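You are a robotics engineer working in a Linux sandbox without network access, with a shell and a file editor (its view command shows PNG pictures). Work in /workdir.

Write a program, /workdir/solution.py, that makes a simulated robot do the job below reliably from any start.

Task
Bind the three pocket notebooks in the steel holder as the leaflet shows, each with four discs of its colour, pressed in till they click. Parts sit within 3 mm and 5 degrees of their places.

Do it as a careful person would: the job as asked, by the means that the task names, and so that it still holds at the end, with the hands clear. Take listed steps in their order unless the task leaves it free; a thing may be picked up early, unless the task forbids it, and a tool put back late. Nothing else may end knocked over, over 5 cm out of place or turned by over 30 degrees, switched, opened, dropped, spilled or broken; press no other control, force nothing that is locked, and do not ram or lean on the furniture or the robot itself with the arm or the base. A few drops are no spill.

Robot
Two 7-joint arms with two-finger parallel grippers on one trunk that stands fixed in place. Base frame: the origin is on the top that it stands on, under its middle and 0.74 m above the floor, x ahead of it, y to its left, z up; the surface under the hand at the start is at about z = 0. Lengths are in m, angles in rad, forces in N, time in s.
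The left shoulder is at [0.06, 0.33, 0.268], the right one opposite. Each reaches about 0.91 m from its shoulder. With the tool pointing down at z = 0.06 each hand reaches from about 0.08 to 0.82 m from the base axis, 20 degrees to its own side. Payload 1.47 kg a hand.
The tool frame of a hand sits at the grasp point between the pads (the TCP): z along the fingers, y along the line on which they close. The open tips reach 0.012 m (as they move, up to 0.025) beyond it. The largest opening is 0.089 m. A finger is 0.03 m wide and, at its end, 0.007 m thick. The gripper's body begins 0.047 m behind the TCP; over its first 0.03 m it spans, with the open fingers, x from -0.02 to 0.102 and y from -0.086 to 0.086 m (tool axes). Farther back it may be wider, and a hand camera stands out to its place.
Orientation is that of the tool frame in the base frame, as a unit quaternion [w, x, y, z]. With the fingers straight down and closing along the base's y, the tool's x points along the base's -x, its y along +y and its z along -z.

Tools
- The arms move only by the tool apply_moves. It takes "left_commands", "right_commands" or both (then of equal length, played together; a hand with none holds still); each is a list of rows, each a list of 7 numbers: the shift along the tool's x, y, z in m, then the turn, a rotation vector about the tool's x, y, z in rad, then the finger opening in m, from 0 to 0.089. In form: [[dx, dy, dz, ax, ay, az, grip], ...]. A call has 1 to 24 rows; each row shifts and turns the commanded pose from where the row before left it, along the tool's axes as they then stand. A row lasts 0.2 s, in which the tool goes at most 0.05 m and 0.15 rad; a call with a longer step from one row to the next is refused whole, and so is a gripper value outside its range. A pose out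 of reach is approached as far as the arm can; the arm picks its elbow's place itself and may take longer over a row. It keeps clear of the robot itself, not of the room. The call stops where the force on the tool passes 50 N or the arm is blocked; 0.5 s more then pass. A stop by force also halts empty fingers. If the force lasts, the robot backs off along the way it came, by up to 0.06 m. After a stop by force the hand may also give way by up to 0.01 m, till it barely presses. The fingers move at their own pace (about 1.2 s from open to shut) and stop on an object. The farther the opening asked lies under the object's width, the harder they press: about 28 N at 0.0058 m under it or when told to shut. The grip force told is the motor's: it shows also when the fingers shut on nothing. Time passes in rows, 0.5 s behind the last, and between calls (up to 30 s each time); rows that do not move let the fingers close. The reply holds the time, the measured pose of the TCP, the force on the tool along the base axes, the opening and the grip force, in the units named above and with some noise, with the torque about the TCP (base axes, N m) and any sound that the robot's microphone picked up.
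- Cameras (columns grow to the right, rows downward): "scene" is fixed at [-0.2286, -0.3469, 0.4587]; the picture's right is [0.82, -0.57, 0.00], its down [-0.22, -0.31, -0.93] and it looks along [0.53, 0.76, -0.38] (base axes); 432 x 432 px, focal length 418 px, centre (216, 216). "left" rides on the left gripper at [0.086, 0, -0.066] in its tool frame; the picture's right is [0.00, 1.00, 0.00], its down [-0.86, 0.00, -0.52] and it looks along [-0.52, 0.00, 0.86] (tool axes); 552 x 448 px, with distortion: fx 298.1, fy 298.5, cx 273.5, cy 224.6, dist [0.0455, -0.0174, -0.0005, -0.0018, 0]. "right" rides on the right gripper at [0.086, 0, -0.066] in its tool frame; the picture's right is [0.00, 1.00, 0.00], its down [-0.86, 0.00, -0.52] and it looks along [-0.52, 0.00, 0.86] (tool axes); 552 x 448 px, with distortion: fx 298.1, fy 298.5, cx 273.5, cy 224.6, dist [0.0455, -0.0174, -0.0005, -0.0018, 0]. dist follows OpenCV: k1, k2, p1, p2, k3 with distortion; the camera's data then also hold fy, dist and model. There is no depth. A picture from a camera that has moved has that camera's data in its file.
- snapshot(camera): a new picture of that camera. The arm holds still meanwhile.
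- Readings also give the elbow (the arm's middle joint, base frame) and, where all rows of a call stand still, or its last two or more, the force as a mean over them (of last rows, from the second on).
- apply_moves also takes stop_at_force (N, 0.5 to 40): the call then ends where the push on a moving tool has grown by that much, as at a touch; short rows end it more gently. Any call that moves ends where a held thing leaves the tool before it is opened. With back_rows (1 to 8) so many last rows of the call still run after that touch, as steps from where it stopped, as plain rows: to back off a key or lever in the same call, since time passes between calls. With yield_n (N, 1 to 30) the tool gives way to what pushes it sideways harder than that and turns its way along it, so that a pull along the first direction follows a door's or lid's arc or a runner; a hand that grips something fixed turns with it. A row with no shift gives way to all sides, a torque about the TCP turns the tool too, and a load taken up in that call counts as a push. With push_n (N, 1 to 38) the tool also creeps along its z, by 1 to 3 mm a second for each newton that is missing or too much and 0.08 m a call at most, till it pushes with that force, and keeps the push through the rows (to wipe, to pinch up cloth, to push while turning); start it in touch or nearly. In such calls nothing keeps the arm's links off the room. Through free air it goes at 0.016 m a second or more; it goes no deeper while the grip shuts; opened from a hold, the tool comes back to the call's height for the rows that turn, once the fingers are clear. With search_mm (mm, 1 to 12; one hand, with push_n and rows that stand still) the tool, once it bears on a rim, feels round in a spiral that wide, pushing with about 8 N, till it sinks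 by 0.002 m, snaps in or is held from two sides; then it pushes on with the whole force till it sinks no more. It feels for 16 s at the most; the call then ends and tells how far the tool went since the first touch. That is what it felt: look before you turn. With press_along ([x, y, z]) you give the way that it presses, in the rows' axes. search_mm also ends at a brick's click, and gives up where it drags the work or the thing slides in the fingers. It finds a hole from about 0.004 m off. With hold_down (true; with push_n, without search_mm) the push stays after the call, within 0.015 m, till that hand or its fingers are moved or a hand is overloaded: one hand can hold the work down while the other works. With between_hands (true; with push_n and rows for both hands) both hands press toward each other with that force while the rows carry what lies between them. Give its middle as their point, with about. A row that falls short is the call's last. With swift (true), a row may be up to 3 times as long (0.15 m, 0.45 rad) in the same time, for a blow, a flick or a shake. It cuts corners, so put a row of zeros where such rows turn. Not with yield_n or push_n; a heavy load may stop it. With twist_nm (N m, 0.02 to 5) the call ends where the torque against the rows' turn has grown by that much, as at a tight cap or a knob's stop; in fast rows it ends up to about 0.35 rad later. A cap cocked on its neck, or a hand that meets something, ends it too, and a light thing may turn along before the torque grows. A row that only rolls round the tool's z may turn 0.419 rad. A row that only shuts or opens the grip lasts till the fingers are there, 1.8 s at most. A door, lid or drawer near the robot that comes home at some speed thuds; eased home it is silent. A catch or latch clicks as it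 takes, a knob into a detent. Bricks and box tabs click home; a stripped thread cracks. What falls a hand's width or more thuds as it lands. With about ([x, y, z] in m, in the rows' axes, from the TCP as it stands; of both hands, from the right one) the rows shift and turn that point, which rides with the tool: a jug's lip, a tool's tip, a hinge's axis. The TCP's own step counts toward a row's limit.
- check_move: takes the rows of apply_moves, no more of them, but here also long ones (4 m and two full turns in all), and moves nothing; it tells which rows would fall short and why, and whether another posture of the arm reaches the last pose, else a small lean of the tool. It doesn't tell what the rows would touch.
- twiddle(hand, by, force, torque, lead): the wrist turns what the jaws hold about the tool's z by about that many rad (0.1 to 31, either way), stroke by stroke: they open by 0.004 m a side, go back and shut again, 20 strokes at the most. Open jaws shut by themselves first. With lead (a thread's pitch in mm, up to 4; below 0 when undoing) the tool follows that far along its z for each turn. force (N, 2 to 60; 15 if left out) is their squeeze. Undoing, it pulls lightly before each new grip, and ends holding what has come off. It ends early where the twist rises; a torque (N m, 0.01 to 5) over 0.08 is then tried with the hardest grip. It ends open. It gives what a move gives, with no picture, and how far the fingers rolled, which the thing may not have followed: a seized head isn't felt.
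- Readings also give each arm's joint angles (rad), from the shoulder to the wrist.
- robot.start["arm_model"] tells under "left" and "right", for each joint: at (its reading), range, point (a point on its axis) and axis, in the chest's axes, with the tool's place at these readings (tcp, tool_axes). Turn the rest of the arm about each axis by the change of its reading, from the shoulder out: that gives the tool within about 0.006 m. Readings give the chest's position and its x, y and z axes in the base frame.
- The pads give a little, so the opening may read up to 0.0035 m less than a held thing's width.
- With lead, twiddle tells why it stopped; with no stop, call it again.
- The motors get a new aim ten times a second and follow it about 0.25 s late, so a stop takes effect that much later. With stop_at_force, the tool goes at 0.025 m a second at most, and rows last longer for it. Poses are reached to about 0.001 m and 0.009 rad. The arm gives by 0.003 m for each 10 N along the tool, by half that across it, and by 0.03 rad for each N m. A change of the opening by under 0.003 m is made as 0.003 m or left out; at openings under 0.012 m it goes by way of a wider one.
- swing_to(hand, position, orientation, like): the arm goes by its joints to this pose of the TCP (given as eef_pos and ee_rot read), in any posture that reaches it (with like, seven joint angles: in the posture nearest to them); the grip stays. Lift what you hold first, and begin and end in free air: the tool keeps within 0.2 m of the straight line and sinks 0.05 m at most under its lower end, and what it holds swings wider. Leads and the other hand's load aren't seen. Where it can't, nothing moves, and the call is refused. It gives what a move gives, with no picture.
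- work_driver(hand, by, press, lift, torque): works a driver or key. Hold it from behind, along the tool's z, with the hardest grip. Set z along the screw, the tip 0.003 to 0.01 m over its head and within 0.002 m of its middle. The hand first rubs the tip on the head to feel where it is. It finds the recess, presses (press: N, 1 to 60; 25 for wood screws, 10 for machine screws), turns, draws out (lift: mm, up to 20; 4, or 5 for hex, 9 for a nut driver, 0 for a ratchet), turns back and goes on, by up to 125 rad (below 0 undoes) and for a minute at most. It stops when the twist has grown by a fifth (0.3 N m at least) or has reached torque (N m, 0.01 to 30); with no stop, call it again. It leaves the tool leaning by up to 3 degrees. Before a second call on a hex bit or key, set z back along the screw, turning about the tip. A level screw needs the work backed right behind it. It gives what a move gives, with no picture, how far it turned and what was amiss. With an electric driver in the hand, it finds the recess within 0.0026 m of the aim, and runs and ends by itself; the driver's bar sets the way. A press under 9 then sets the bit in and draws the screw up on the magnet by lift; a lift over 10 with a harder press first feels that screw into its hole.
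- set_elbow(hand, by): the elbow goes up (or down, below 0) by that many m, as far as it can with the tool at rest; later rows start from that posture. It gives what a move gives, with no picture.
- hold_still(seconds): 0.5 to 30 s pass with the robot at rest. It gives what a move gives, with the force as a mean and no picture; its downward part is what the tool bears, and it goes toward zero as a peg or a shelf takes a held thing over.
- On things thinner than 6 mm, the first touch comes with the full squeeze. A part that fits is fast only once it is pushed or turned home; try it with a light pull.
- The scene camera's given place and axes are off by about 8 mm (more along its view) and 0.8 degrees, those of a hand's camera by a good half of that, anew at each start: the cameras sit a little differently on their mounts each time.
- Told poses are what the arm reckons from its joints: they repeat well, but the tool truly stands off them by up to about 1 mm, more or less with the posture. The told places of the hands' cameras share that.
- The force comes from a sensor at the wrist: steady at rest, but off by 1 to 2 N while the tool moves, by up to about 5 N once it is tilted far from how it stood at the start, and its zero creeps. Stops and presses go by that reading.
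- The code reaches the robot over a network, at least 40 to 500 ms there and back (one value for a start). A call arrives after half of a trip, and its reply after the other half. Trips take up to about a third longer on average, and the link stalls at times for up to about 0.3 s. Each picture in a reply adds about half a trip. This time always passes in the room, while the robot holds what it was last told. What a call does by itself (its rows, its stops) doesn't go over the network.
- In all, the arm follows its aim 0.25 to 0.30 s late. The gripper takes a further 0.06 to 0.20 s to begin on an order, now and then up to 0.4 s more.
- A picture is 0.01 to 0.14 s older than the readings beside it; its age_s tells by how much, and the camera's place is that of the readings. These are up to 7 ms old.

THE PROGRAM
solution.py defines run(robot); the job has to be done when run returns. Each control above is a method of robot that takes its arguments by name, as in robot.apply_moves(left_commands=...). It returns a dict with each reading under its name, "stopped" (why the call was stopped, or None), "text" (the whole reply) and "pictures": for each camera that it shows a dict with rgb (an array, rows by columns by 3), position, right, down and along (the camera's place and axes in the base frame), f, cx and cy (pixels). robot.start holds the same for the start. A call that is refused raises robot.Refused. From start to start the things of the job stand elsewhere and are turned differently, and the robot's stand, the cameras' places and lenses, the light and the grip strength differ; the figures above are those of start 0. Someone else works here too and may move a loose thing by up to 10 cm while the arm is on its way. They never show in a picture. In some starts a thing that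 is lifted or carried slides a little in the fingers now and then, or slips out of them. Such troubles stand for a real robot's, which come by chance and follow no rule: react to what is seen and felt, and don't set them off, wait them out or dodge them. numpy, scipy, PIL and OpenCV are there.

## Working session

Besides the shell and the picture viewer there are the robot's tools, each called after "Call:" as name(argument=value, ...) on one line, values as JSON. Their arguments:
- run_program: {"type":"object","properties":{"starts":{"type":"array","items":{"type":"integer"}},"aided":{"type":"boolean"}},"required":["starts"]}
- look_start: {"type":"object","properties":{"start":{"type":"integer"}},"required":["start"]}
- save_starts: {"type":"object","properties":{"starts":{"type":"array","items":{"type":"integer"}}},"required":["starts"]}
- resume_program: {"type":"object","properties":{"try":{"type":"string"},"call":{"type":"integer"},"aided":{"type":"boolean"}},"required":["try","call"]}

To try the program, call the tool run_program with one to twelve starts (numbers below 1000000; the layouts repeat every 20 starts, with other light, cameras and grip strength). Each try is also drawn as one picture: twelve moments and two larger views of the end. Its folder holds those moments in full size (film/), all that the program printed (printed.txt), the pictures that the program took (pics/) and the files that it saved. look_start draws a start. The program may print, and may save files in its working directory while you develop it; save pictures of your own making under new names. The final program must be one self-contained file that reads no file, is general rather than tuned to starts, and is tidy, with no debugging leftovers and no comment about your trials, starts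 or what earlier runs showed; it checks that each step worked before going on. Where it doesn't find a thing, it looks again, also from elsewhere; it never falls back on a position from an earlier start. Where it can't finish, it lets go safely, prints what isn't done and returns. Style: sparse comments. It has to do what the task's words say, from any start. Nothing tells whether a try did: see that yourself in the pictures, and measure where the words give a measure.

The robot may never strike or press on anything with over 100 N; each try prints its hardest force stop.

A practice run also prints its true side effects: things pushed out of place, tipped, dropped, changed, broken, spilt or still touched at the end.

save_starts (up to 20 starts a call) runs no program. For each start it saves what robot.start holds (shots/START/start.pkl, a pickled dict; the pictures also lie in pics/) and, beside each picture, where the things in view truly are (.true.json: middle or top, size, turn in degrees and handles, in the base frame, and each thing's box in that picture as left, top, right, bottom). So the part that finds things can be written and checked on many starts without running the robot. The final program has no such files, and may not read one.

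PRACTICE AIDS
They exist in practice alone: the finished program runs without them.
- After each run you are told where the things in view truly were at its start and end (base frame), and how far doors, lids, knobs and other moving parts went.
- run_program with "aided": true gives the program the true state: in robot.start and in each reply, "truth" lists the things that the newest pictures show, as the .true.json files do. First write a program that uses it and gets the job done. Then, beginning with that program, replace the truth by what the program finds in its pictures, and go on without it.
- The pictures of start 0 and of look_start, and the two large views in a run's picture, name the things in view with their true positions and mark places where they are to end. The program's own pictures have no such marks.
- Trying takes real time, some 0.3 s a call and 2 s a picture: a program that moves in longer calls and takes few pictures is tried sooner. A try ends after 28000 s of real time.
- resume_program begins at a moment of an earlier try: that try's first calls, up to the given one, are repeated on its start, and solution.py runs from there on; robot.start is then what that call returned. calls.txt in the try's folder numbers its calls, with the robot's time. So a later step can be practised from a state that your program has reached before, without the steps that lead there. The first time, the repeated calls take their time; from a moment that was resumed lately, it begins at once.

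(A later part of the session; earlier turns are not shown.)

```bash
cd /workdir/dev; cat mk.sh; wc -l p*.py; cat p5_job.py
```

```text
#!/bin/bash
# mk.sh [extra.py] -> dev build; mk.sh rel -> clean build
cd /workdir/dev
if [ "$1" = rel ]; then cat p[0-9]_*.py | grep -v '  #dev$' | sed 's/#rel //' > ../solution.py
else cat p[0-9]_*.py "$@" rec.py > ../solution.py; fi
python3 -c "import ast;ast.parse(open('../solution.py').read())"
   93 p0_head.py
   88 p1_kin.py
  206 p2_arm.py
  433 p3_vis.py
  277 p4_table.py
  469 p5_job.py
    6 pic.py
 1572 total
# ---------------------------------------------------------------- the job

BOOK_GAP, DISC_GAP, RIM_GAP = 0.028, 0.018, 0.038
BOOK_RISE, DISC_DEPTH, RIM_DEPTH, RIM_ASIDE = 0.11, 0.0255, 0.0205, 0.013
SLIDES = box([0], (0, -0.0085, 0.0085), (0, -0.01, -0.02))
BOOK_TRIES = np.array([(0, 0), (0, 1), (0, -1), (1, 0), (-1, 0), (0, 2), (0, -2), (0, 3), (0, -3),
                       (1, 1), (1, -1), (-1, -1), (-1, 1)]) * (0.0025, 0.0035)


def top_grasps(*kinds):
    """Tool poses in a notebook's frame, each given by its lean and its place along the punched edge."""
    return [frame((0, end * along, -0.014 + 0.005 * abs(lean)), downward(end * np.pi / 2, lean)) @ shift(z=-0.006)
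            for end in (1, -1) for lean, along in kinds]


BOOK_GRASPS = top_grasps((0, 0), (.25, .005), (-.25, 0), (.5, .015), (.5, .03), (.75, .03), (.9, .036), (1.05, .038))
CORNER_GRASPS = top_grasps((0, .055), (0, -.055), (.4, .06), (.8, .058))
SIDE_GRASPS = [shift(z=-BOOK_HEIGHT / 2) @ spin(0, quarters * np.pi / 2) @ shift(z=reach) @ grasp
               for quarters, reach in ((1, BOOK_HALF[1]), (2, BOOK_HEIGHT / 2), (3, BOOK_HALF[1]))
               for grasp in top_grasps((0, .02), (0, -.02), (.5, .02), (-.4, -.02))]
EDGE_GRASPS = [spin(2, face) @ frame((0.008, along, -BOOK_HEIGHT / 2), np.c_[-s * Y, s * Z, -X]) @
               spin(1, lean) @ shift(z=-0.012)
               for face, along, s, lean in itertools.product((0, np.pi), (0.034, -0.034), (1, -1), (0, 0.35, -0.35))]
RIM_GRASPS = [(0, 0), (.03, .01), (-.03, -.01), (.25, .012), (.5, .012), (.75, .012), (-.25, -.0135), (-.5, -.0135)]


def beside(grasp, opening, grasps):
    """Those grasps of a notebook that keep clear of a hand that holds it."""
    return [other for other in grasps if hands_apart(grasp, opening, other, BOOK_GAP) > 0.012]


class Job(Table):
    def work(self):
        for survey in (self.survey_holder, self.survey_discs, self.survey_books):
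            self.persist(survey)
        for colour in COLOURS:
            self.persist(self.stand_book, colour, survey=self.survey_books)
        for _ in range(2):
            for place in self.open_slots():
                with suppress(Trouble):
                    self.persist(self.fit_disc, *place, survey=self.survey_discs)
                self.free_hands()
            self.persist(self.inspect)
            if not self.open_slots():
                break

    def open_slots(self):
        return [place for place in itertools.product(COLOURS, range(len(SLOTS))) if place not in self.fitted]

    def persist(self, step, *arguments, survey=None):
        """Does a step; after a mishap it frees the hands, looks anew and tries again."""
        for self.attempt in range(6 if survey else 2):
            try:
                if self.attempt:
                    self.overviews.clear()
                    self.free_hands()
                    if survey:
                        survey()
                return step(*arguments)
            except (Trouble, self.robot.Refused) as trouble:
                reason = str(trouble)
                print('setback:', reason)
                print('   at', step.__name__, arguments, '#%d' % self.robot.n, odd_things())  #dev
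        raise Trouble(reason)

    def shuffled(self, options):
        """The cheapest first, but less strictly so with each new attempt."""
        return sorted(options, key=lambda option: option[0] + (self.attempt - 1) * self.random.random())

    def put_down(self, ways):
        way = self.approach(ways)
        way.arm.go(shift(z=0.03) @ way.pose)
        self.push_down(way.arm, way.pose, 2, 0.002)
        way.arm.set_grip(way.opening)

    def free_hands(self):
        """Puts back what a hand still holds, and lifts the hands."""
        for arm in sorted(self.arms, key=lambda arm: len(arm.load)):
            if len(arm.load) and arm.source.posture is not None:
                self.put_down([arm.source])
            elif len(arm.load):
                self.put_down(self.lay_ways(arm, arm.load[:, 2:].sum(1).max(), arm.source.opening))
            elif arm.grip == 0:
                arm.set_grip(arm.source.opening)
            arm.rise()

    def leave(self):
        with suppress(Trouble, self.robot.Refused):
            self.free_hands()
        for arm in self.arms:
            with suppress(Trouble, self.robot.Refused):
                if len(arm.load):
                    arm.line(shift(z=-arm.lowest(arm.joints)[0]) @ arm.aim, 0.004, stop_at_force=3)
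                    arm.set_grip(arm.source.opening)
                arm.rise()
                if not arm.stays:
                    arm.park()

    def hover(self, pick, height):
        """A picture from that height over a grasp."""
        self.prepare(pick.arm)
        pick.arm.set_grip(pick.opening)
        self.approach([pick])
        pick.arm.go(shift(z=height) @ pick.pose, settle=2)
        return pick.arm.look()

    def grasp(self, way, width, step=0.004):
        arm = way.arm
        arm.line(way.pose, step, stop_at_force=4)
        if length((arm.pose - way.pose)[:3, 3]) > 0.01:
            raise Trouble('something is in the way of the fingers')
        arm.source = way
        if not -0.003 < arm.set_grip(0) - width < 0.0025:
            raise Trouble('the fingers missed the part')

    def push_down(self, arm, goal, force, step, firm=False):
        """Goes down through the goal till it clicks or pushes with that force; gives the height over the goal.

        A firm push keeps to its line, any other gives way to the side."""
        zero, clicks = np.array(arm.read('force')), self.clicks
        arm.line(shift(z=-0.002) @ goal, step, stop_at_force=3)
        for _ in range(24):
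            felt = arm.read('force') - zero
            if not firm and length(felt[:2]) > max(2, 0.6 * felt[2]):
                move = shift(*0.0012 * unit(felt[:2]))
            elif self.clicks > clicks or felt[2] > force or arm.pose[2, 3] < goal[2, 3] - 0.007:
                break
            else:
                move = shift(*firm * (goal - arm.pose)[:2, 3], -0.0022)
            arm.line(move @ arm.aim, 0.0012)
        return arm.pose[2, 3] - goal[2, 3]

    def inspect(self):
        """Looks the bound notebooks over; a disc that is not seen from any side counts as missing."""
        unseen = set(self.fitted)
        for view in self.circle(self.holder[:3, 3] + HELD_TOP * Z, 0.22):
            unseen = {place for place in unseen if not in_slot(view, self.slot(*place), place[0])}
            dbg('inspect', unseen)  #dev
            if not unseen:
                break
        self.fitted -= unseen

    # -------- from hand to hand

    def meetings(self, giver, offsets):
        """Poses and postures in which the two hands stand at one of these offsets, the best first."""
        arms, options = (giver, giver.other), []
        for axes, offset in zip(Rotation.random(6000, self.random).as_matrix(), itertools.cycle(offsets)):
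            T = frame(self.random.uniform((0.22, -0.15, 0.24), (0.38, 0.15, 0.36)), axes)
            poses = T, T @ offset
            if all(P[2, 2] < 0 and P[1, 2] * np.sign(arm.kin.shoulder[1]) < -0.2 for arm, P in zip(arms, poses)):
                costs, paths = zip(*(arm.plan([P @ shift(z=-0.12), P]) for arm, P in zip(arms, poses)))
                if np.isfinite(sum(costs)):
                    a, b = (arm.kin.balls(path[1])[0] for arm, path in zip(arms, paths))
                    gaps = length(a[:, None] - b) - RADII[:, None] - RADII
                    gaps[TOOL, TOOL] = np.inf
                    if gaps.min() > 0.02:
                        options.append((sum(costs), poses, paths))
        return cheapest(options)

    def hand_over(self, giver, held, grasps, opening, width):
        """Passes a part to the other hand, which takes it in one of these grasps; gives its pose in that hand."""
        taker = giver.other
        taker.set_grip(opening)
        for _, (here, there), paths in self.meetings(giver, [held @ grasp for grasp in grasps])[:5]:
            dbg('meeting', _, here[:3, 3], here[:3, 2], there[:3, 2])  #dev
            try:
                giver.travel(paths[0][1])
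                giver.stays = True
                taker.travel(paths[1][0])
                if taker.reaches(there):
                    break
            except NoWay:
                pass
            finally:
                giver.stays = False
        else:
            raise NoWay('the hands cannot meet')
        try:
            taker.go(there @ shift(z=-0.045), 0.015, settle=1)
            taker.look()  #dev
            self.grasp(Way(0, taker, None, there, opening), width, 0.003)
        except Trouble:
            taker.set_grip(opening)
            taker.line(there @ shift(z=-0.12))
            raise
        across = inverse(taker.pose) @ giver.pose
        taker.load = np.c_[carry(across, giver.load[:, :3]), giver.load[:, 3]]
        giver.set_grip(giver.source.opening)
        giver.go(here @ shift(z=-0.12), 0.015)
        return frame((across @ held)[:3, 3] * [1, 0, 1], (inverse(there) @ here @ held)[:3, :3])

    def lay_ways(self, arm, height, opening):
        """Ways for a hand to come down to that height over a bare part of the table."""
        spots = [spot for spot in carry(self.holder, box(np.arange(-.14, .13, .03), np.arange(-.3, .05, .03), [0.02]))
                 if all(length((abs(carry(into, spot)) - half).clip(0)) > 0.03 for into, half in self.solids()[1:])]
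        return [self.way(arm, frame((x, y, height), downward(yaw)), opening, CRUISE)
                for x, y, _ in spots for yaw in np.arange(4) * np.pi / 2]

    # -------- notebooks

    def book_choices(self, book, colour):
        """Each grasp in which an arm reaches both a notebook and its pocket, with the two ways, the best first."""
        options = []
        for grasps in (BOOK_GRASPS, CORNER_GRASPS):
            for arm, grasp in itertools.product(self.arms, grasps):
                pick, place = (self.way(arm, at @ grasp, BOOK_GAP, BOOK_RISE) for at in (book, self.pocket(colour)))
                if pick and place:
                    cost = pick.cost + place.cost + 0.1 * length(pick.posture - place.posture)
                    options.append((cost, grasp, pick, place))
            if options:
                break
        return cheapest(options)

    def lift_book(self, pick, book, width):
        """Gives the notebook's pose in the tool's frame."""
        arm = pick.arm
        self.grasp(pick, width)
        held = inverse(arm.pose) @ book
        arm.load = np.c_[carry(held, BOOK_CORNERS), np.zeros(8)]
        arm.go(shift(z=0.02) @ arm.aim, 0.006)
        return held

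    def take_book(self, colour):
        """Lifts a standing notebook; gives the way to its pocket and its pose in the hand."""
        book = self.racked[colour]
        choices = self.book_choices(book, colour)
        if not choices:
            raise NoWay(f'no arm reaches both the {colour} notebook and its pocket')
        _, grasp, pick, place = choices[0]
        dbg('BOOK', colour, pick.arm.name, pick.cost, place.cost, grasp[1, 3], np.arcsin(grasp[2, 0]))  #dev
        seen, share = trace_book(self.hover(pick, 0.048), book, LEVEL, box([0], (-0.025, 0.025), [0]))
        dbg('racked', (inverse(book) @ seen)[:3, 3], heading(seen) - heading(book), share)  #dev
        if share < 0.55:
            self.vacant.append(book)
            raise Trouble(f'the {colour} notebook is not where it was')
        return place, self.lift_book(pick._replace(pose=seen @ grasp), seen, 2 * BOOK_HALF[0])

    def fetch_book(self, colour):
        """The same for a fallen notebook."""
        cover = self.find_stray(colour, 1, COVER_FORM)
        view = self.look_at(cover[:3, 3], 0.22, slant=0.1 + 0.3 * np.arccos(cover[2, 2]),
                            dislike=lambda yaw: 4 * cover[:3, 2] @ turn(2, yaw)[:, 0])
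        book = facing(book_under(view, cover, colour), self.holder)
        print('fallen', carry(book, -0.037 * Z), book[:3, 2], true_near(carry(book, -0.037 * Z), 0.03), '#%d' % self.robot.n)  #dev
        choices = self.shuffled(self.book_choices(book, colour))
        if not choices:
            return self.relay_book(book, colour)
        _, grasp, pick, place = choices[0]
        seen, share = trace_book(self.hover(pick, 0.07), book, [.005, .005, .01, .05, 0, .1], SLIDES + 0.01 * Z)
        dbg('closer', carry(seen, -0.037 * Z), seen[:3, 2], share)  #dev
        if share > 0.75:
            book = seen
        pick.arm.go(book @ shift(z=0.04) @ grasp)
        return place, self.lift_book(pick._replace(pose=book @ grasp), book, 2 * BOOK_HALF[0])

    def relay_book(self, book, colour):
        """Takes a notebook in any grasp, and passes it from hand to hand till one can put it in its pocket."""
        def placing(arm, grasp):
            return self.way(arm, self.pocket(colour) @ grasp, BOOK_GAP, BOOK_RISE)

        def onward(giver, grasp, opening):
            return beside(grasp, opening, final[giver.other]) or [
                side for side in beside(grasp, opening, SIDE_GRASPS) if beside(side, BOOK_GAP, final[giver])]

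        final = {arm: [grasp for grasp in BOOK_GRASPS if placing(arm, grasp)] for arm in self.arms}
        options = []
        for grasps, opening in ((EDGE_GRASPS, OPEN), (SIDE_GRASPS + BOOK_GRASPS, BOOK_GAP)):
            for arm, grasp in itertools.product(self.arms, grasps):
                pick = self.way(arm, book @ grasp, opening, CRUISE)
                if pick and onward(arm, grasp, opening):
                    options.append((pick.cost + (not beside(grasp, opening, final[arm.other])), pick))
        if not options:
            raise NoWay(f'no hand gets at the fallen {colour} notebook')
        pick = self.shuffled(options)[0][1]
        print('relay', len(options), pick.arm.name, pick.opening, round(pick.cost, 2), pick.pose[:3, 2])  #dev
        arm = pick.arm
        self.hover(pick, 0.07)
        arm.go(pick.pose @ shift(z=-0.04))
        if pick.opening == OPEN:
            arm.line(pick.pose @ shift(z=0.02), 0.002, stop_at_force=3)
            pick = pick._replace(pose=arm.pose @ shift(z=-np.interp(abs(book[2, 2]), (0, 0.5), (0.006, 0.002))))
        held = self.lift_book(pick, book, BOOK_HEIGHT if pick.opening == OPEN else 2 * BOOK_HALF[0])
        for _ in range(3):
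            held = self.hand_over(arm, held, onward(arm, inverse(held), arm.source.opening), BOOK_GAP, 2 * BOOK_HALF[0])
            arm = arm.other
            place = placing(arm, inverse(held))
            print('passed', arm.name, bool(place))  #dev
            if place:
                return place, held
        raise NoWay(f'no hand brings the {colour} notebook to its pocket')

    def stand_book(self, colour):
        place, held = self.take_book(colour) if colour in self.racked else self.fetch_book(colour)
        arm = self.approach([place]).arm
        arm.go(shift(z=0.055) @ self.pocket(colour) @ inverse(held), settle=2)
        view = arm.look()
        seen, share = trace_book(view, view.tool @ held, [.001, .005, .005, 0, 0, 0], SLIDES)
        slide = inverse(view.tool @ held) @ seen
        dbg('in hand', slide[:3, 3], rotvec(slide), share, carry(view.tool @ held, -0.037 * Z), true_near(carry(seen, -0.037 * Z), 0.04))  #dev
        if share > 0.5 and (length(slide[:3, 3]) > 0.0035 or length(rotvec(slide)) > 0.045):
            held = held @ slide
            print('slid', colour, (slide[:3, 3] * 1e3).round(1), rotvec(slide)[0].round(3))  #dev
        view.hide([carry(seen, BOOK_CORNERS), *self.placed()])
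        holder, share = refine(view, self.holder, HOLDER_EDGES, LEVEL / 5, (4, 2))
        dbg('holder', holder[:3, 3] - self.holder[:3, 3], heading(holder), share)  #dev
        pocket = (holder if share > 0.5 else self.holder) @ shift(POCKETS[colour], 0, HELD_TOP)
        for x, y in BOOK_TRIES:
            goal = pocket @ shift(x, y) @ inverse(held)
            arm.go(shift(z=0.04) @ goal, settle=1)
            if self.push_down(arm, goal, 4, 0.002) < 0.01:
                break
            print('book high', colour, (arm.pose - goal)[2, 3].round(4))  #dev
            arm.line(shift(z=0.006) @ arm.pose)
        else:
            raise Trouble(f'the {colour} notebook does not enter its pocket')
        arm.line(shift(z=0.0005) @ arm.pose)
        arm.set_grip(BOOK_GAP)
        arm.go(shift(z=0.048) @ goal, settle=2)
        view = arm.look()
        seen, share = refine(view, pocket, BOOK_EDGES, [.002, .002, .005, .03, 0, .03], (10, 5, 2))
        dbg('standing', (inverse(pocket) @ seen)[:3, 3], rotvec(inverse(pocket) @ seen), share)  #dev
        if share < 0.5 or length((seen - pocket)[:3, 3]) > 0.005 or notched(view, view.kinds['pale'], seen) < 0.06:
            raise Trouble(f'the {colour} notebook does not stand in its pocket')
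        self.standing.add(colour)
        self.racked.pop(colour, None)

    # -------- discs

    def disc_ways(self, arm, disc, held=None):
        """Ways to take a standing disc or, given where one lies in the hand, to bring it there."""
        rise = CRUISE + DISC_RADIUS - disc[2, 3]
        return cheapest(self.way(arm, disc @ frame(rotation=downward(yaw, lean)) @ (
            shift(0.013 * lean, 0, -DISC_DEPTH) if held is None else frame(-held)), DISC_GAP, rise)
            for yaw in (0, np.pi) for lean in np.arange(-4, 6) * 0.15)

    def rim_ways(self, arms, disc, grasps):
        """Ways to just above a lying disc, for grasps given by the lean and how far aside of the fingers it lies.

        Between two bars of the tray the fingers have to get down to its floor."""
        x, y, _ = carry(inverse(self.tray), disc[:3, 3])
        if abs(abs(x) - TRAY_PITCH / 2) < 0.006 and abs(y) < TRAY_HALF[1]:
            disc = self.tray @ shift(x, y, TRAY_TOP + 0.002) @ spin(0, np.pi / 2)
        return cheapest(self.way(arm, disc @ spin(0, -np.pi / 2) @ frame(rotation=downward(yaw, lean)) @
                                 shift(aside, 0, -RIM_DEPTH - 0.005), RIM_GAP, CRUISE - disc[2, 3])
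                        for arm in arms for lean, aside in grasps for yaw in np.arange(36) * np.pi / 18)

    def disc_choices(self, discs, slot):
        """Each way to one of these standing discs for an arm that also reaches the slot, the best first."""
        options = []
        for arm in self.arms:
            places = self.disc_ways(arm, slot, DISC_DEPTH * Z)
            for disc in discs if places else ():
                for pick in self.disc_ways(arm, disc):
                    ahead = min(way.cost + 0.1 * length(way.posture - pick.posture) for way in places)
                    options.append((pick.cost + ahead + 0.3 * (not arm.calibrated), disc, pick))
        return cheapest(options)

    def sight_disc(self, pick, disc, colour, least):
        """Goes over a disc and looks; gives the corrected way and the disc's pose."""
        seen, score = find_disc(self.hover(pick, 0.042), disc, colour, 0.008)
        dbg('seat', (inverse(disc) @ seen)[:3, 3], score, seen[:3, 3], true_near(seen[:3, 3]))  #dev
        if score < least:
            self.vacant.append(disc)
            raise Trouble(f'the {colour} disc is not where it was')
        return pick._replace(pose=seen @ inverse(disc) @ pick.pose), seen

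    def lift_disc(self, pick, disc, width, step):
        """Gives the disc's middle in the tool's frame."""
        arm = pick.arm
        arm.go(pick.pose @ shift(z=-0.02))
        self.grasp(pick, width, step)
        self.seats = {i: colour for i, colour in self.seats.items() if length((self.seat(i) - disc)[:3, 3]) > 0.015}
        held = carry(inverse(arm.pose), disc[:3, 3]) * [1, 0, 1]
        arm.load = np.array([[*held, DISC_RADIUS]])
        arm.go(shift(z=0.012) @ arm.aim, 0.004)
        return held

    def take_disc(self, colour, slot):
        choices = self.disc_choices([self.seat(i) for i, c in self.seats.items() if c == colour], slot)
        if not choices:
            return self.fetch_disc(colour, slot)
        _, disc, pick = choices[0]
        dbg('DISC', colour, pick.arm.name, pick.cost, np.arcsin(pick.pose[2, 0]))  #dev
        return pick.arm, self.lift_disc(*self.sight_disc(pick, disc, colour, 0.48), 2 * DISC_HALF, 0.004)

    def fetch_disc(self, colour, slot):
        """Picks up a fallen disc. One that lies is taken by its rim and passed to the other hand."""
        flat = self.find_stray(colour, -1, DISC_FORM)
        if flat[2, 2] > np.cos(0.16):
            flat = shift(*flat[:2, 3], max(flat[2, 3], DISC_HALF))
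        disc = flat @ spin(2, np.arctan2(flat[2, 0], -flat[2, 1])) @ spin(0, np.pi / 2)
        givers = {arm.other: way.cost for arm in self.arms for way in self.disc_ways(arm, slot, DISC_DEPTH * Z)[:1]}
        by_faces = [pick for _, _, pick in self.disc_choices([disc], slot)]
        by_rim = sorted(self.rim_ways(givers, disc, [(0.04, RIM_ASIDE)]), key=lambda way: way.cost + givers[way.arm])
        ways = by_faces or by_rim or self.rim_ways(self.arms, disc, RIM_GRASPS)
        print('ways', len(by_faces), len(by_rim), len(ways), [(w.arm.name, round(w.cost, 2)) for w in ways[:1]], '#%d' % self.robot.n)  #dev
        if not ways:
            raise NoWay(f'no hand gets at the fallen {colour} disc')
        pick, disc = self.sight_disc(ways[0], disc, colour, 0.3)
        arm = pick.arm
        if by_faces:
            return arm, self.lift_disc(pick, disc, 2 * DISC_HALF, 0.002)
        empty = arm.weigh()
        self.lift_disc(pick._replace(pose=pick.pose @ shift(z=0.0085)), disc, 2 * DISC_RADIUS, 0.0012)
        if arm.weigh() > empty + 1:
            arm.line(shift(z=-0.01) @ arm.aim, 0.004)
            arm.set_grip(RIM_GAP)
            raise Trouble(f'the fallen {colour} disc is jammed')
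        if by_rim:
            held = frame((-RIM_ASIDE, 0, RIM_DEPTH), np.c_[-Y, Z, -X])
            grasps = [frame(rotation=downward(yaw)) @ shift(z=-DISC_DEPTH - 0.001) for yaw in (0, np.pi)]
            return arm.other, self.hand_over(arm, held, grasps, DISC_GAP, 2 * DISC_HALF)[:3, 3]
        self.put_down(self.lay_ways(arm, RIM_DEPTH + 0.0075, RIM_GAP))
        self.lost_at = arm.pose[:2, 3]
        raise Trouble(f'the fallen {colour} disc had to be moved into the open')

    def press_disc(self, arm, slot, grasp):
        """Presses till it clicks. Stopped on the edge, it tries further along it; in the slot, further across."""
        along, across = [0, 1.5, -1.5, 3, -3, 0.7, -0.7], [0, -3, 3, -6, 6]
        clicks, on_edge = self.clicks, 0.008
        while along and across:
            goal = slot @ shift(0.001 * across[0], 0.001 * along[0]) @ grasp
            arm.go(shift(z=0.02) @ goal)
            height = self.push_down(arm, goal, 17, 0.0012, firm=True)
            dbg('pushed', height, arm.read('force'))  #dev
            if self.clicks > clicks:
                return
            print('no click', round(height, 4), (arm.pose - goal)[:2, 3], true_near(slot[:3, 3]))  #dev
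            arm.line(shift(z=0.02) @ goal)
            on_edge = max(on_edge, height)
            (along if height > on_edge - 0.004 else across).pop(0)
        raise Trouble('the disc does not click in')

    def fit_disc(self, colour, number):
        arm, held = self.take_disc(colour, self.slot(colour, number))
        slot = self.slot(colour, number)
        grasp = inverse(slot) @ self.approach(self.disc_ways(arm, slot, held)).pose
        arm.go(shift(z=0.028) @ slot @ grasp, settle=2)
        book, share = refine(arm.look(), self.pocket(colour), BOOK_EDGES, LEVEL / 4, (6, 3, 2))
        dbg('in hand', carry(arm.pose, held), true_near(carry(arm.pose, held), 0.02))  #dev
        dbg('book', (book - self.pocket(colour))[:3, 3], share)  #dev
        if share > 0.35:
            slot = book @ shift(0, SLOTS[number], DISC_SEATED)
        self.press_disc(arm, slot, grasp)
        self.fitted.add((colour, number))
        arm.load = NO_LOAD
        arm.line(shift(z=0.0005) @ arm.pose)
        arm.set_grip(DISC_GAP)
        arm.line(shift(z=0.04) @ arm.aim, settle=2)
        seen, score = find_disc(arm.look(), slot, colour, 0.004)  #dev
        dbg('after', (inverse(slot) @ seen)[:3, 3], score, true_near(slot[:3, 3]))  #dev
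        #rel _, score = find_disc(arm.look(), slot, colour, 0.004)
        if score < 0.38:
            self.inspect()
        if (colour, number) not in self.fitted:
            raise Trouble(f'the {colour} disc did not stay in its slot')


def run(robot):
    job = Job(robot)
    try:
        job.work()
    except Trouble as trouble:
        print('stopped:', trouble)
    job.leave()
    undone = [f'{colour} notebook' for colour in COLOURS if colour not in job.standing]
    undone += [f'{colour} disc {number + 1}' for colour, number in job.open_slots()]
    print('not done: ' + ', '.join(undone) if undone else 'all three notebooks are bound')
```

```bash
cd /workdir/dev; cat x_dropb2.py x_books2.py; ls /workdir; ls /workdir/runs 2>/dev/null | tail -20
```

```text
def run(robot):
    job = Job(robot)
    for s in (job.survey_holder, job.survey_discs, job.survey_books): job.persist(s)
    rnd = np.random.default_rng(int(job.holder[1, 3] * 1e7) % 10000)
    take, budget = job.take_book, {}
    def take_book(colour):
        place, held = take(colour)
        if budget[colour] <= 0: return place, held
        budget[colour] -= 1
        arm = place.arm; f = rnd.uniform(0.2, 1.3)
        if f < 1: rows = arm.rows_to(shift(*rnd.normal(0, .002, 2), 0.086) @ arm.aim, 0.02)
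        else:
            arm.rise(); f = rnd.random()
            rows = arm.rows_to(shift(*(job.pocket(colour) - arm.aim @ held)[:2, 3]) @ arm.aim, 0.025)
        k = int(f * len(rows))
        job.call('apply_moves', **{arm.name + '_commands': [[*map(float, r), 0.0 if i < k else 0.0135] for i, r in enumerate((rows + STILL * 4)[:k + 4])]})
        arm.grip = 0.0135
        arm.aim = arm.pose; arm.load = NO_LOAD; job.lost_at = arm.pose[:2, 3]; arm.set_grip(BOOK_GAP)
        raise Trouble('DROP')
    job.take_book = take_book
    try:
        for colour in COLOURS:
            budget[colour] = 1
            job.persist(job.stand_book, colour, survey=job.survey_books)
    except Trouble as t: print('T', t)
    job.leave(); print(job.standing, [t[3] for c in job.standing for t in true_near(job.pocket(c)[:3, 3] - .037 * Z, .006)])


def run(robot):
    job = Job(robot)
    job.lost_at = min(job.arms, key=lambda a: a.pose[2, 3]).pose[:2, 3]
    try:
        for arm in job.arms: arm.set_grip(OPEN); arm.rise()
        job.persist(job.survey_holder)
        job.standing = {c for c in COLOURS if true_near(job.pocket(c)[:3, 3] - .037 * Z, .006)}
        for s in (job.survey_discs, job.survey_books): job.persist(s)
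        print(job.standing, {c: b[:2, 3] for c, b in job.racked.items()})
        for colour in sorted(set(COLOURS) - job.standing, key=lambda c: c in job.racked): job.persist(job.stand_book, colour, survey=job.survey_books)
    except Trouble as t: print('T', t)
    job.leave(); print(job.standing)
dev
pics
runs
shots
solution.py
start0
tmp
048_start112
048_start113
048_start114
048_start115
048_start116
048_start117
049_start111
050_start111
051_start0
051_start1
051_start10
051_start11
051_start2
051_start3
051_start4
051_start5
051_start6
051_start7
051_start8
051_start9
```

```bash
cd /workdir/dev; cat p0_head.py p1_kin.py p2_arm.py
```

```text
"""Stands three notebooks in the steel holder and presses four discs of its colour into each."""
import itertools
from collections import namedtuple
from contextlib import suppress

import cv2
import numpy as np
from scipy import ndimage
from scipy.optimize import least_squares, linear_sum_assignment
from scipy.spatial.transform import Rotation

HANDS = ('left', 'right')
COLOURS = ('red', 'yellow', 'blue')
X, Y, Z = np.eye(3)


class Trouble(Exception):
    """A step did not work."""


class NoWay(Trouble):
    """The arm cannot get there."""


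# ---------------------------------------------------------------- frames

def frame(position=(0, 0, 0), rotation=np.eye(3)):
    T = np.eye(4)
    T[:3, :3], T[:3, 3] = rotation, position
    return T


def turn(axis, angle):
    angle = np.asarray(angle, float)
    i, j = (axis + 1) % 3, (axis + 2) % 3
    R = np.zeros(angle.shape + (3, 3))
    R[..., axis, axis] = 1
    R[..., i, i] = R[..., j, j] = np.cos(angle)
    R[..., j, i] = np.sin(angle)
    R[..., i, j] = -R[..., j, i]
    return R


def shift(x=0.0, y=0.0, z=0.0):
    return frame((x, y, z))


def spin(axis, angle):
    return frame(rotation=turn(axis, angle))


def nudge(six):
    return frame(six[:3], cv2.Rodrigues(np.array(six[3:6], float))[0])


def inverse(T):
    return frame(-T[:3, :3].T @ T[:3, 3], T[:3, :3].T)


def carry(T, points):
    return np.asarray(points, float) @ T[:3, :3].T + T[:3, 3]


def rotvec(R):
    return Rotation.from_matrix(R[:3, :3]).as_rotvec()


def length(v):
    return np.linalg.norm(v, axis=-1)


def unit(v):
    return v / np.maximum(length(v), 1e-12)[..., None]


def heading(T):
    return np.arctan2(T[1, 0], T[0, 0])


def box(x, y, z):
    return np.array(list(itertools.product(x, y, z)), float)


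def facing(pose, reference):
    """The pose, or its half turn, whichever is turned more like the reference."""
    return pose if pose[:3, 1] @ reference[:3, 1] >= 0 else pose @ spin(2, np.pi)


def downward(yaw, lean=0.0):
    """Tool axes with the fingers down and the camera facing along yaw; lean steepens its view."""
    return turn(2, yaw) @ turn(1, np.pi + lean)


# ---------------------------------------------------------------- kinematics

UPPER_ARM = np.array([0.0525, 0, 0.293])
FOREARM = np.array([-0.0775, 0, 0.3425])
WRIST_TO_TCP = np.array([-0.076, 0, 0.247])
OPEN = 0.089

# Balls (x, y, z, radius) that cover the links, in the axes of shoulder, elbow, wrist and tool.
UPPER_BALLS = np.array([[0, 0, 0, .105], [0, 0, .10, .085], [0, 0, .20, .06]])
FORE_BALLS = np.array([[0, 0, 0, .10], [-.0775, 0, .08, .085], [-.0775, 0, .17, .05], [-.0775, 0, .26, .06]])
WRIST_BALLS = np.array([[0, 0, 0, .075], [-.076, 0, .01, .055], [-.076, 0, .07, .05]])
TOOL_BALLS = np.array([[0, 0, -.14, .064], [-.008, 0, -.095, .064], [.097, 0, -.083, .03], [.06, 0, -.11, .025],
                       [0, .049, -.035, .034], [0, -.049, -.035, .034]])
RADII = np.concatenate([b[:, 3] for b in (UPPER_BALLS, FORE_BALLS, WRIST_BALLS, TOOL_BALLS)])
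TOOL = slice(-len(TOOL_BALLS), None)
POLE = np.array([[-.35 * z, 0, .08 + z, .05] for z in np.arange(0, .7, .06)])


def tip_reach(opening):
    return np.interp(opening, [0, 0.012, 0.03, 0.06, OPEN], [0.0232, 0.0235, 0.0232, 0.0195, 0.0107])


def hand_balls(opening):
    """A closer cover of the hand, for work among the things on the table."""
    tip, y, wide = tip_reach(opening), opening / 2, (-.0145, -.007, 0, .008, .0164)
    finger = np.r_[box(wide, (y, y + .007), tip - np.arange(0, .041, .008)),
                   box((-.008, .008), [y + .014], tip - np.arange(.018, .04, .007)),
                   np.linspace(box(wide, [y + .02], [tip - .04]), box(wide, [.064 + y / 2], [-.05]), 6).reshape(-1, 3)]
    points = np.r_[finger, finger * [1, -1, 1], box(np.linspace(-.025, .102, 9), (-.02, 0, .02), [-.047])]
    return np.r_[np.c_[points, np.zeros(len(points))], TOOL_BALLS[:4] - [0, 0, 0, .005]]


def hands_apart(T, opening, other_T, other_opening):
    a, b = hand_balls(opening), hand_balls(other_opening)
    return (length(carry(T, a[:, None, :3]) - carry(other_T, b[:, :3])) - a[:, 3:] - b[:, 3]).min()


class Kinematics:
    def __init__(self, model, chest):
        self.shoulder = np.add(model['point'][0], chest)
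        self.low, self.high = np.array(model['range']).T
        self.low[[2, 4]], self.high[[2, 4]] = (-1.8, -2.0), (1.8, 2.0)
        self.sign = np.ones(7)
        self.sign[::2] = np.sign(model['axis'][0][2])

    def links(self, q):
        q = np.atleast_2d(q) * self.sign
        upper = turn(2, q[:, 0]) @ turn(1, q[:, 1]) @ turn(2, q[:, 2])
        fore = upper @ turn(1, q[:, 3])
        hand = fore @ turn(2, q[:, 4]) @ turn(1, q[:, 5])
        elbow = self.shoulder + upper @ UPPER_ARM
        wrist = elbow + fore @ FOREARM
        return ((self.shoulder[None], upper), (elbow, fore), (wrist, hand),
                (wrist + hand @ WRIST_TO_TCP, hand @ turn(2, q[:, 6] + np.pi)))

    def tool(self, q):
        position, axes = self.links(q)[-1]
        return frame(position[0], axes[0])

    def balls(self, q):
        shapes = (UPPER_BALLS, FORE_BALLS, WRIST_BALLS, TOOL_BALLS)
        return np.concatenate([p[:, None] + shape[:, :3] @ R.transpose(0, 2, 1)
                               for (p, R), shape in zip(self.links(q), shapes)], axis=1)

    def postures(self, T):
        """Closed-form joint angles for a tool pose, sampled over the last joint."""
        seen = T[:3, :3].T @ (T[:3, 3] - self.shoulder)
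        steps = np.r_[0.01, 0.02, 0.04, 0.07, np.arange(0.1, 1.6, 0.06)]
        steps = np.r_[0, steps, -steps]
        q7 = np.tile(np.r_[steps, steps + np.pi] - np.arctan2(seen[1], seen[0]), 2)
        branch = np.repeat([1, -1], len(q7) // 2)
        hand = T[:3, :3] @ turn(2, -q7 - np.pi)
        d = (T[:3, 3] - self.shoulder) @ hand - WRIST_TO_TCP
        a, b = length(UPPER_ARM), length(FOREARM)
        bend = ((d ** 2).sum(1) - a * a - b * b) / (2 * a * b)
        q4 = np.arctan2(*UPPER_ARM[::2]) - np.arctan2(*FOREARM[::2]) + np.arccos(bend.clip(-1, 0.9999))
        e = turn(1, -q4) @ UPPER_ARM + FOREARM
        sine = -d[:, 1] / e[:, 0]
        q5 = np.arctan2(sine, branch * np.sqrt((1 - sine ** 2).clip(0)))
        q6 = np.arctan2(e[:, 0] * np.cos(q5), e[:, 2]) - np.arctan2(d[:, 0], d[:, 2])
        R = hand @ turn(1, -q6) @ turn(2, -q5) @ turn(1, -q4)
        q = np.c_[np.arctan2(R[:, 1, 2], R[:, 0, 2]), np.arccos(R[:, 2, 2].clip(-1, 1)),
                  np.arctan2(R[:, 2, 1], -R[:, 2, 0]), q4, q5, q6, q7][(abs(bend) < 0.995) & (abs(sine) < 1)]
        q = np.r_[q, q * [1, -1, 1, 1, 1, 1, 1] + [np.pi, 0, np.pi, 0, 0, 0, 0]] * self.sign
        q = (q + np.pi) % (2 * np.pi) - np.pi
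        return q[((q > self.low + 0.04) & (q < self.high - 0.04)).all(1)]


# ---------------------------------------------------------------- motion

CRUISE = 0.118
NO_LOAD = np.zeros((0, 4))
STILL = [np.zeros(6)]


class Arm:
    def __init__(self, job, name):
        self.job, self.name = job, name
        start = job.robot.start
        self.kin = Kinematics(start['arm_model'][name], start['chest position'])
        self.aim = self.pose
        self.grip = min(self.read('opening'), OPEN)
        self.load, self.source = NO_LOAD, None
        self.mounts, self.shunned = [], []
        self.camera_error = np.zeros(6)
        self.calibrated = False
        self.rest = None
        self.stays = True

    def read(self, key):
        return self.job.state[f'{self.name}_{key}']

    @property
    def pose(self):
        return frame(self.read('eef_pos'), Rotation.from_quat(np.roll(self.read('ee_rot'), -1)).as_matrix())

    @property
    def joints(self):
        return np.array(self.read('joint angles'))

    @property
    def other(self):
        return next(arm for arm in self.job.arms if arm is not self)

    @property
    def expected(self):
        """The posture that the other arm has to reckon with."""
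        return self.joints if self.stays else self.rest

    @property
    def mount(self):
        mean = np.mean(self.mounts, axis=0)
        u, _, v = np.linalg.svd(mean[:3, :3])
        return frame(mean[:3, 3], u @ v)

    def look(self):
        picture = self.job.call('snapshot', camera=self.name)['pictures'][self.name]
        axes = np.array([picture['right'], picture['down'], picture['along']], float).T
        self.mounts.append(inverse(self.pose) @ frame(picture['position'], axes))
        return View(picture, self)

    def clearance(self, q):
        """Least gap, for each posture, to the robot itself, the leaflets and the things on the table."""
        balls = self.kin.balls(q)

        def gap(part, others):
            apart = length(balls[:, part, None] - others[..., :3]) - others[..., 3]
            return apart.min(2) - RADII[part]

        columns = np.array([[*arm.kin.shoulder[:2], z, 0.055]
                            for arm in self.job.arms for z in np.arange(0.03, 0.3, 0.03)])
        fixed = np.r_[POLE, np.c_[self.other.kin.balls(self.other.expected)[0], RADII + 0.012]]
        upper = np.concatenate([balls[:, None, :3], np.full((len(balls), 1, 3, 1), 0.055)], axis=3)
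        x, y, z = np.moveaxis(balls, 2, 0)
        leaflet = np.maximum(0.89 * (self.job.leaflet_foot(y) + 0.5 * z - x), z - 0.27) - RADII
        return np.c_[gap(TOOL, columns), gap(slice(8, None), upper), gap(slice(1, None), fixed), leaflet,
                     (z - RADII)[:, 1:8] - 0.11, x - RADII + 0.36, self.job.back + 0.28 - x - RADII,
                     self.job.room[1] - y - RADII, y - RADII - self.job.room[0],
                     0.12 * (3.7 - np.atleast_2d(q) @ [0, 0, 0, 1, 0, -1, 0])].min(1)

    def strain(self, q):
        margin = np.minimum(q - self.kin.low, self.kin.high - q)
        margin[:, 3] = 2 * np.minimum(margin[:, 3], (q[:, 3] - 0.5) / 2)
        swivel = self.kin.links(q)[1][1][:, 2, 1]
        gap = self.clearance(q)
        cost = 20 * ((0.35 - margin).clip(0) ** 2).sum(1) + 1.5 * swivel ** 2 + 2 * (1 - gap / 0.03).clip(0) ** 2
        cost += 0.1 * q[:, 2] ** 2 + (abs(q[:, [0, 1, 4]]) - 1.4).clip(0).sum(1)
        cost += sum(6 * (1 - abs(q - refused).max(1) / 0.6).clip(0) for refused in self.shunned)
        return np.where(gap > 0, cost, np.inf)

    def plan(self, poses, near=None):
        """Cost and postures for going straight through nearby poses."""
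        total, paths = None, None
        for T in poses:
            q = self.kin.postures(T)
            cost = self.strain(q) / len(poses) if len(q) else np.zeros(0)
            q, cost = q[np.isfinite(cost)], cost[np.isfinite(cost)]
            if not len(q):
                return np.inf, None
            if total is None:
                total, paths = cost + (0 if near is None else 0.06 * length(q - near)), q[:, None]
                continue
            step = abs(paths[:, None, -1] - q).max(2)
            table = total[:, None] + np.where(step < 0.9, step ** 2, np.inf)
            total = table.min(0) + cost
            paths = np.concatenate([paths[table.argmin(0)], q[:, None]], axis=1)
        return total.min(), paths[total.argmin()]

    def commands(self, rows):
        return {f'{self.name}_commands': [[*map(float, row), float(self.grip)] for row in rows]}

    def rows_to(self, T, step):
        change = inverse(self.aim) @ T
        twist = rotvec(change)
        n = int(max(length(change[:3, 3]) / step, length(twist) / 0.1)) + 1
        return [np.r_[change[:3, 3] @ cv2.Rodrigues(twist * i / n)[0], twist] / n for i in range(n)]

    def note(self, reply, T):
        """Keeps track of the commanded pose and of the load; tells whether the move ran to its end."""
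        short = length(self.pose[:3, 3] - T[:3, 3]) > 0.004 + 0.001 * length(self.read('force'))
        self.aim = self.pose if reply['stopped'] or short else T
        if len(self.load) and self.read('opening') < 0.0025:
            self.load, self.job.lost_at = NO_LOAD, self.pose[:2, 3]
            raise Trouble(f'the {self.name} hand lost its part')
        return not (reply['stopped'] or short)

    def line(self, T, step=0.025, settle=0, **guards):
        rows = self.rows_to(T, step) + STILL * settle
        for i in range(0, len(rows), 24):
            reply = self.job.call('apply_moves', **self.commands(rows[i:i + 24]), **guards)
            if reply['stopped']:
                break
        return self.note(reply, T)

    def go(self, T, step=0.025, settle=0, **guards):
        if not self.line(T, step, settle, **guards):
            raise Trouble(f'the {self.name} hand was held up: {self.job.state["stopped"]}')

    def reaches(self, T):
        return 'short' not in self.job.call('check_move', **self.commands(self.rows_to(T, 0.02)))['text']

        if opening != self.grip:
            self.grip, self.load = opening, NO_LOAD
            self.line(self.aim, settle=1)
        return self.read('opening')

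    def weigh(self):
        self.job.call('hold_still', seconds=0.5)
        return -self.read('force')[2]

    def lowest(self, q):
        position, axes = self.kin.links(q)[-1]
        balls = np.r_[hand_balls(self.read('opening')), self.load]
        return position[:, 2] + (axes[:, 2] @ balls[:, :3].T - balls[:, 3]).min(1)

    def route(self, goal, direct):
        start, random = self.joints, self.job.random
        gap = min(0.01, self.clearance([start, goal]).min() - 0.002)
        floor = min(CRUISE - 0.01, self.lowest([start, goal]).min() - 0.003)

        def passable(a, b):
            q = np.linspace(a, b, int(abs(b - a).max() / 0.06) + 3)
            return self.clearance(q).min() > gap and self.lowest(q).min() > floor

        if direct and passable(start, goal):
            return [goal]
        for spread in np.repeat([0.08, 0.15, 0.25, 0.4, 0.5], 60):
            stages = np.linspace(start, goal, random.integers(3, 6))
            stages[1:-1] += random.normal(0, spread, 7)
            stages[1:-1] = stages[1:-1].clip(self.kin.low + 0.1, self.kin.high - 0.1)
            if all(map(passable, stages, stages[1:])):
                return stages[1:]
        raise NoWay(f'the {self.name} arm finds no clear way')

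    def swing(self, q, splits=3):
        path = self.kin.links(np.linspace(self.joints, q, 11))[-1][0]
        astray = length(path - np.linspace(path[0], path[-1], 11)).max() > 0.15
        if splits and (astray or path[:, 2].min() < min(path[0, 2], path[-1, 2]) - 0.035):
            return self.swing((self.joints + q) / 2, splits - 1) and self.swing(q, splits - 1)
        T = self.kin.tool(q)
        reply = self.job.call('swing_to', hand=self.name, position=T[:3, 3].tolist(), like=q.tolist(),
                              orientation=np.roll(Rotation.from_matrix(T[:3, :3]).as_quat(), 1).tolist())
        if not self.note(reply, T) and reply['stopped']:
            raise Trouble(reply['stopped'])
        return abs(self.joints - q).max() < 0.3

    def rise(self):
        missing = CRUISE - self.lowest(self.joints)[0]
        if missing > 0.004:
            self.line(shift(z=missing) @ self.aim)

    def park(self):
        if length(self.pose[:3, 3] - self.kin.tool(self.rest)[:3, 3]) > 0.01:
            stays, self.other.stays = self.other.stays, True
            try:
                self.travel(self.rest)
            finally:
                self.other.stays = stays

    def travel(self, goal):
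        if not self.other.stays:
            self.other.park()
        self.rise()
        for attempt in range(3):
            try:
                all(self.swing(q) for q in self.route(goal, direct=not attempt))
            except self.job.robot.Refused:
                continue
            if abs(self.aim - self.kin.tool(goal)).max() < 0.01:
                return
        raise NoWay(f'the {self.name} arm is refused its way')
```

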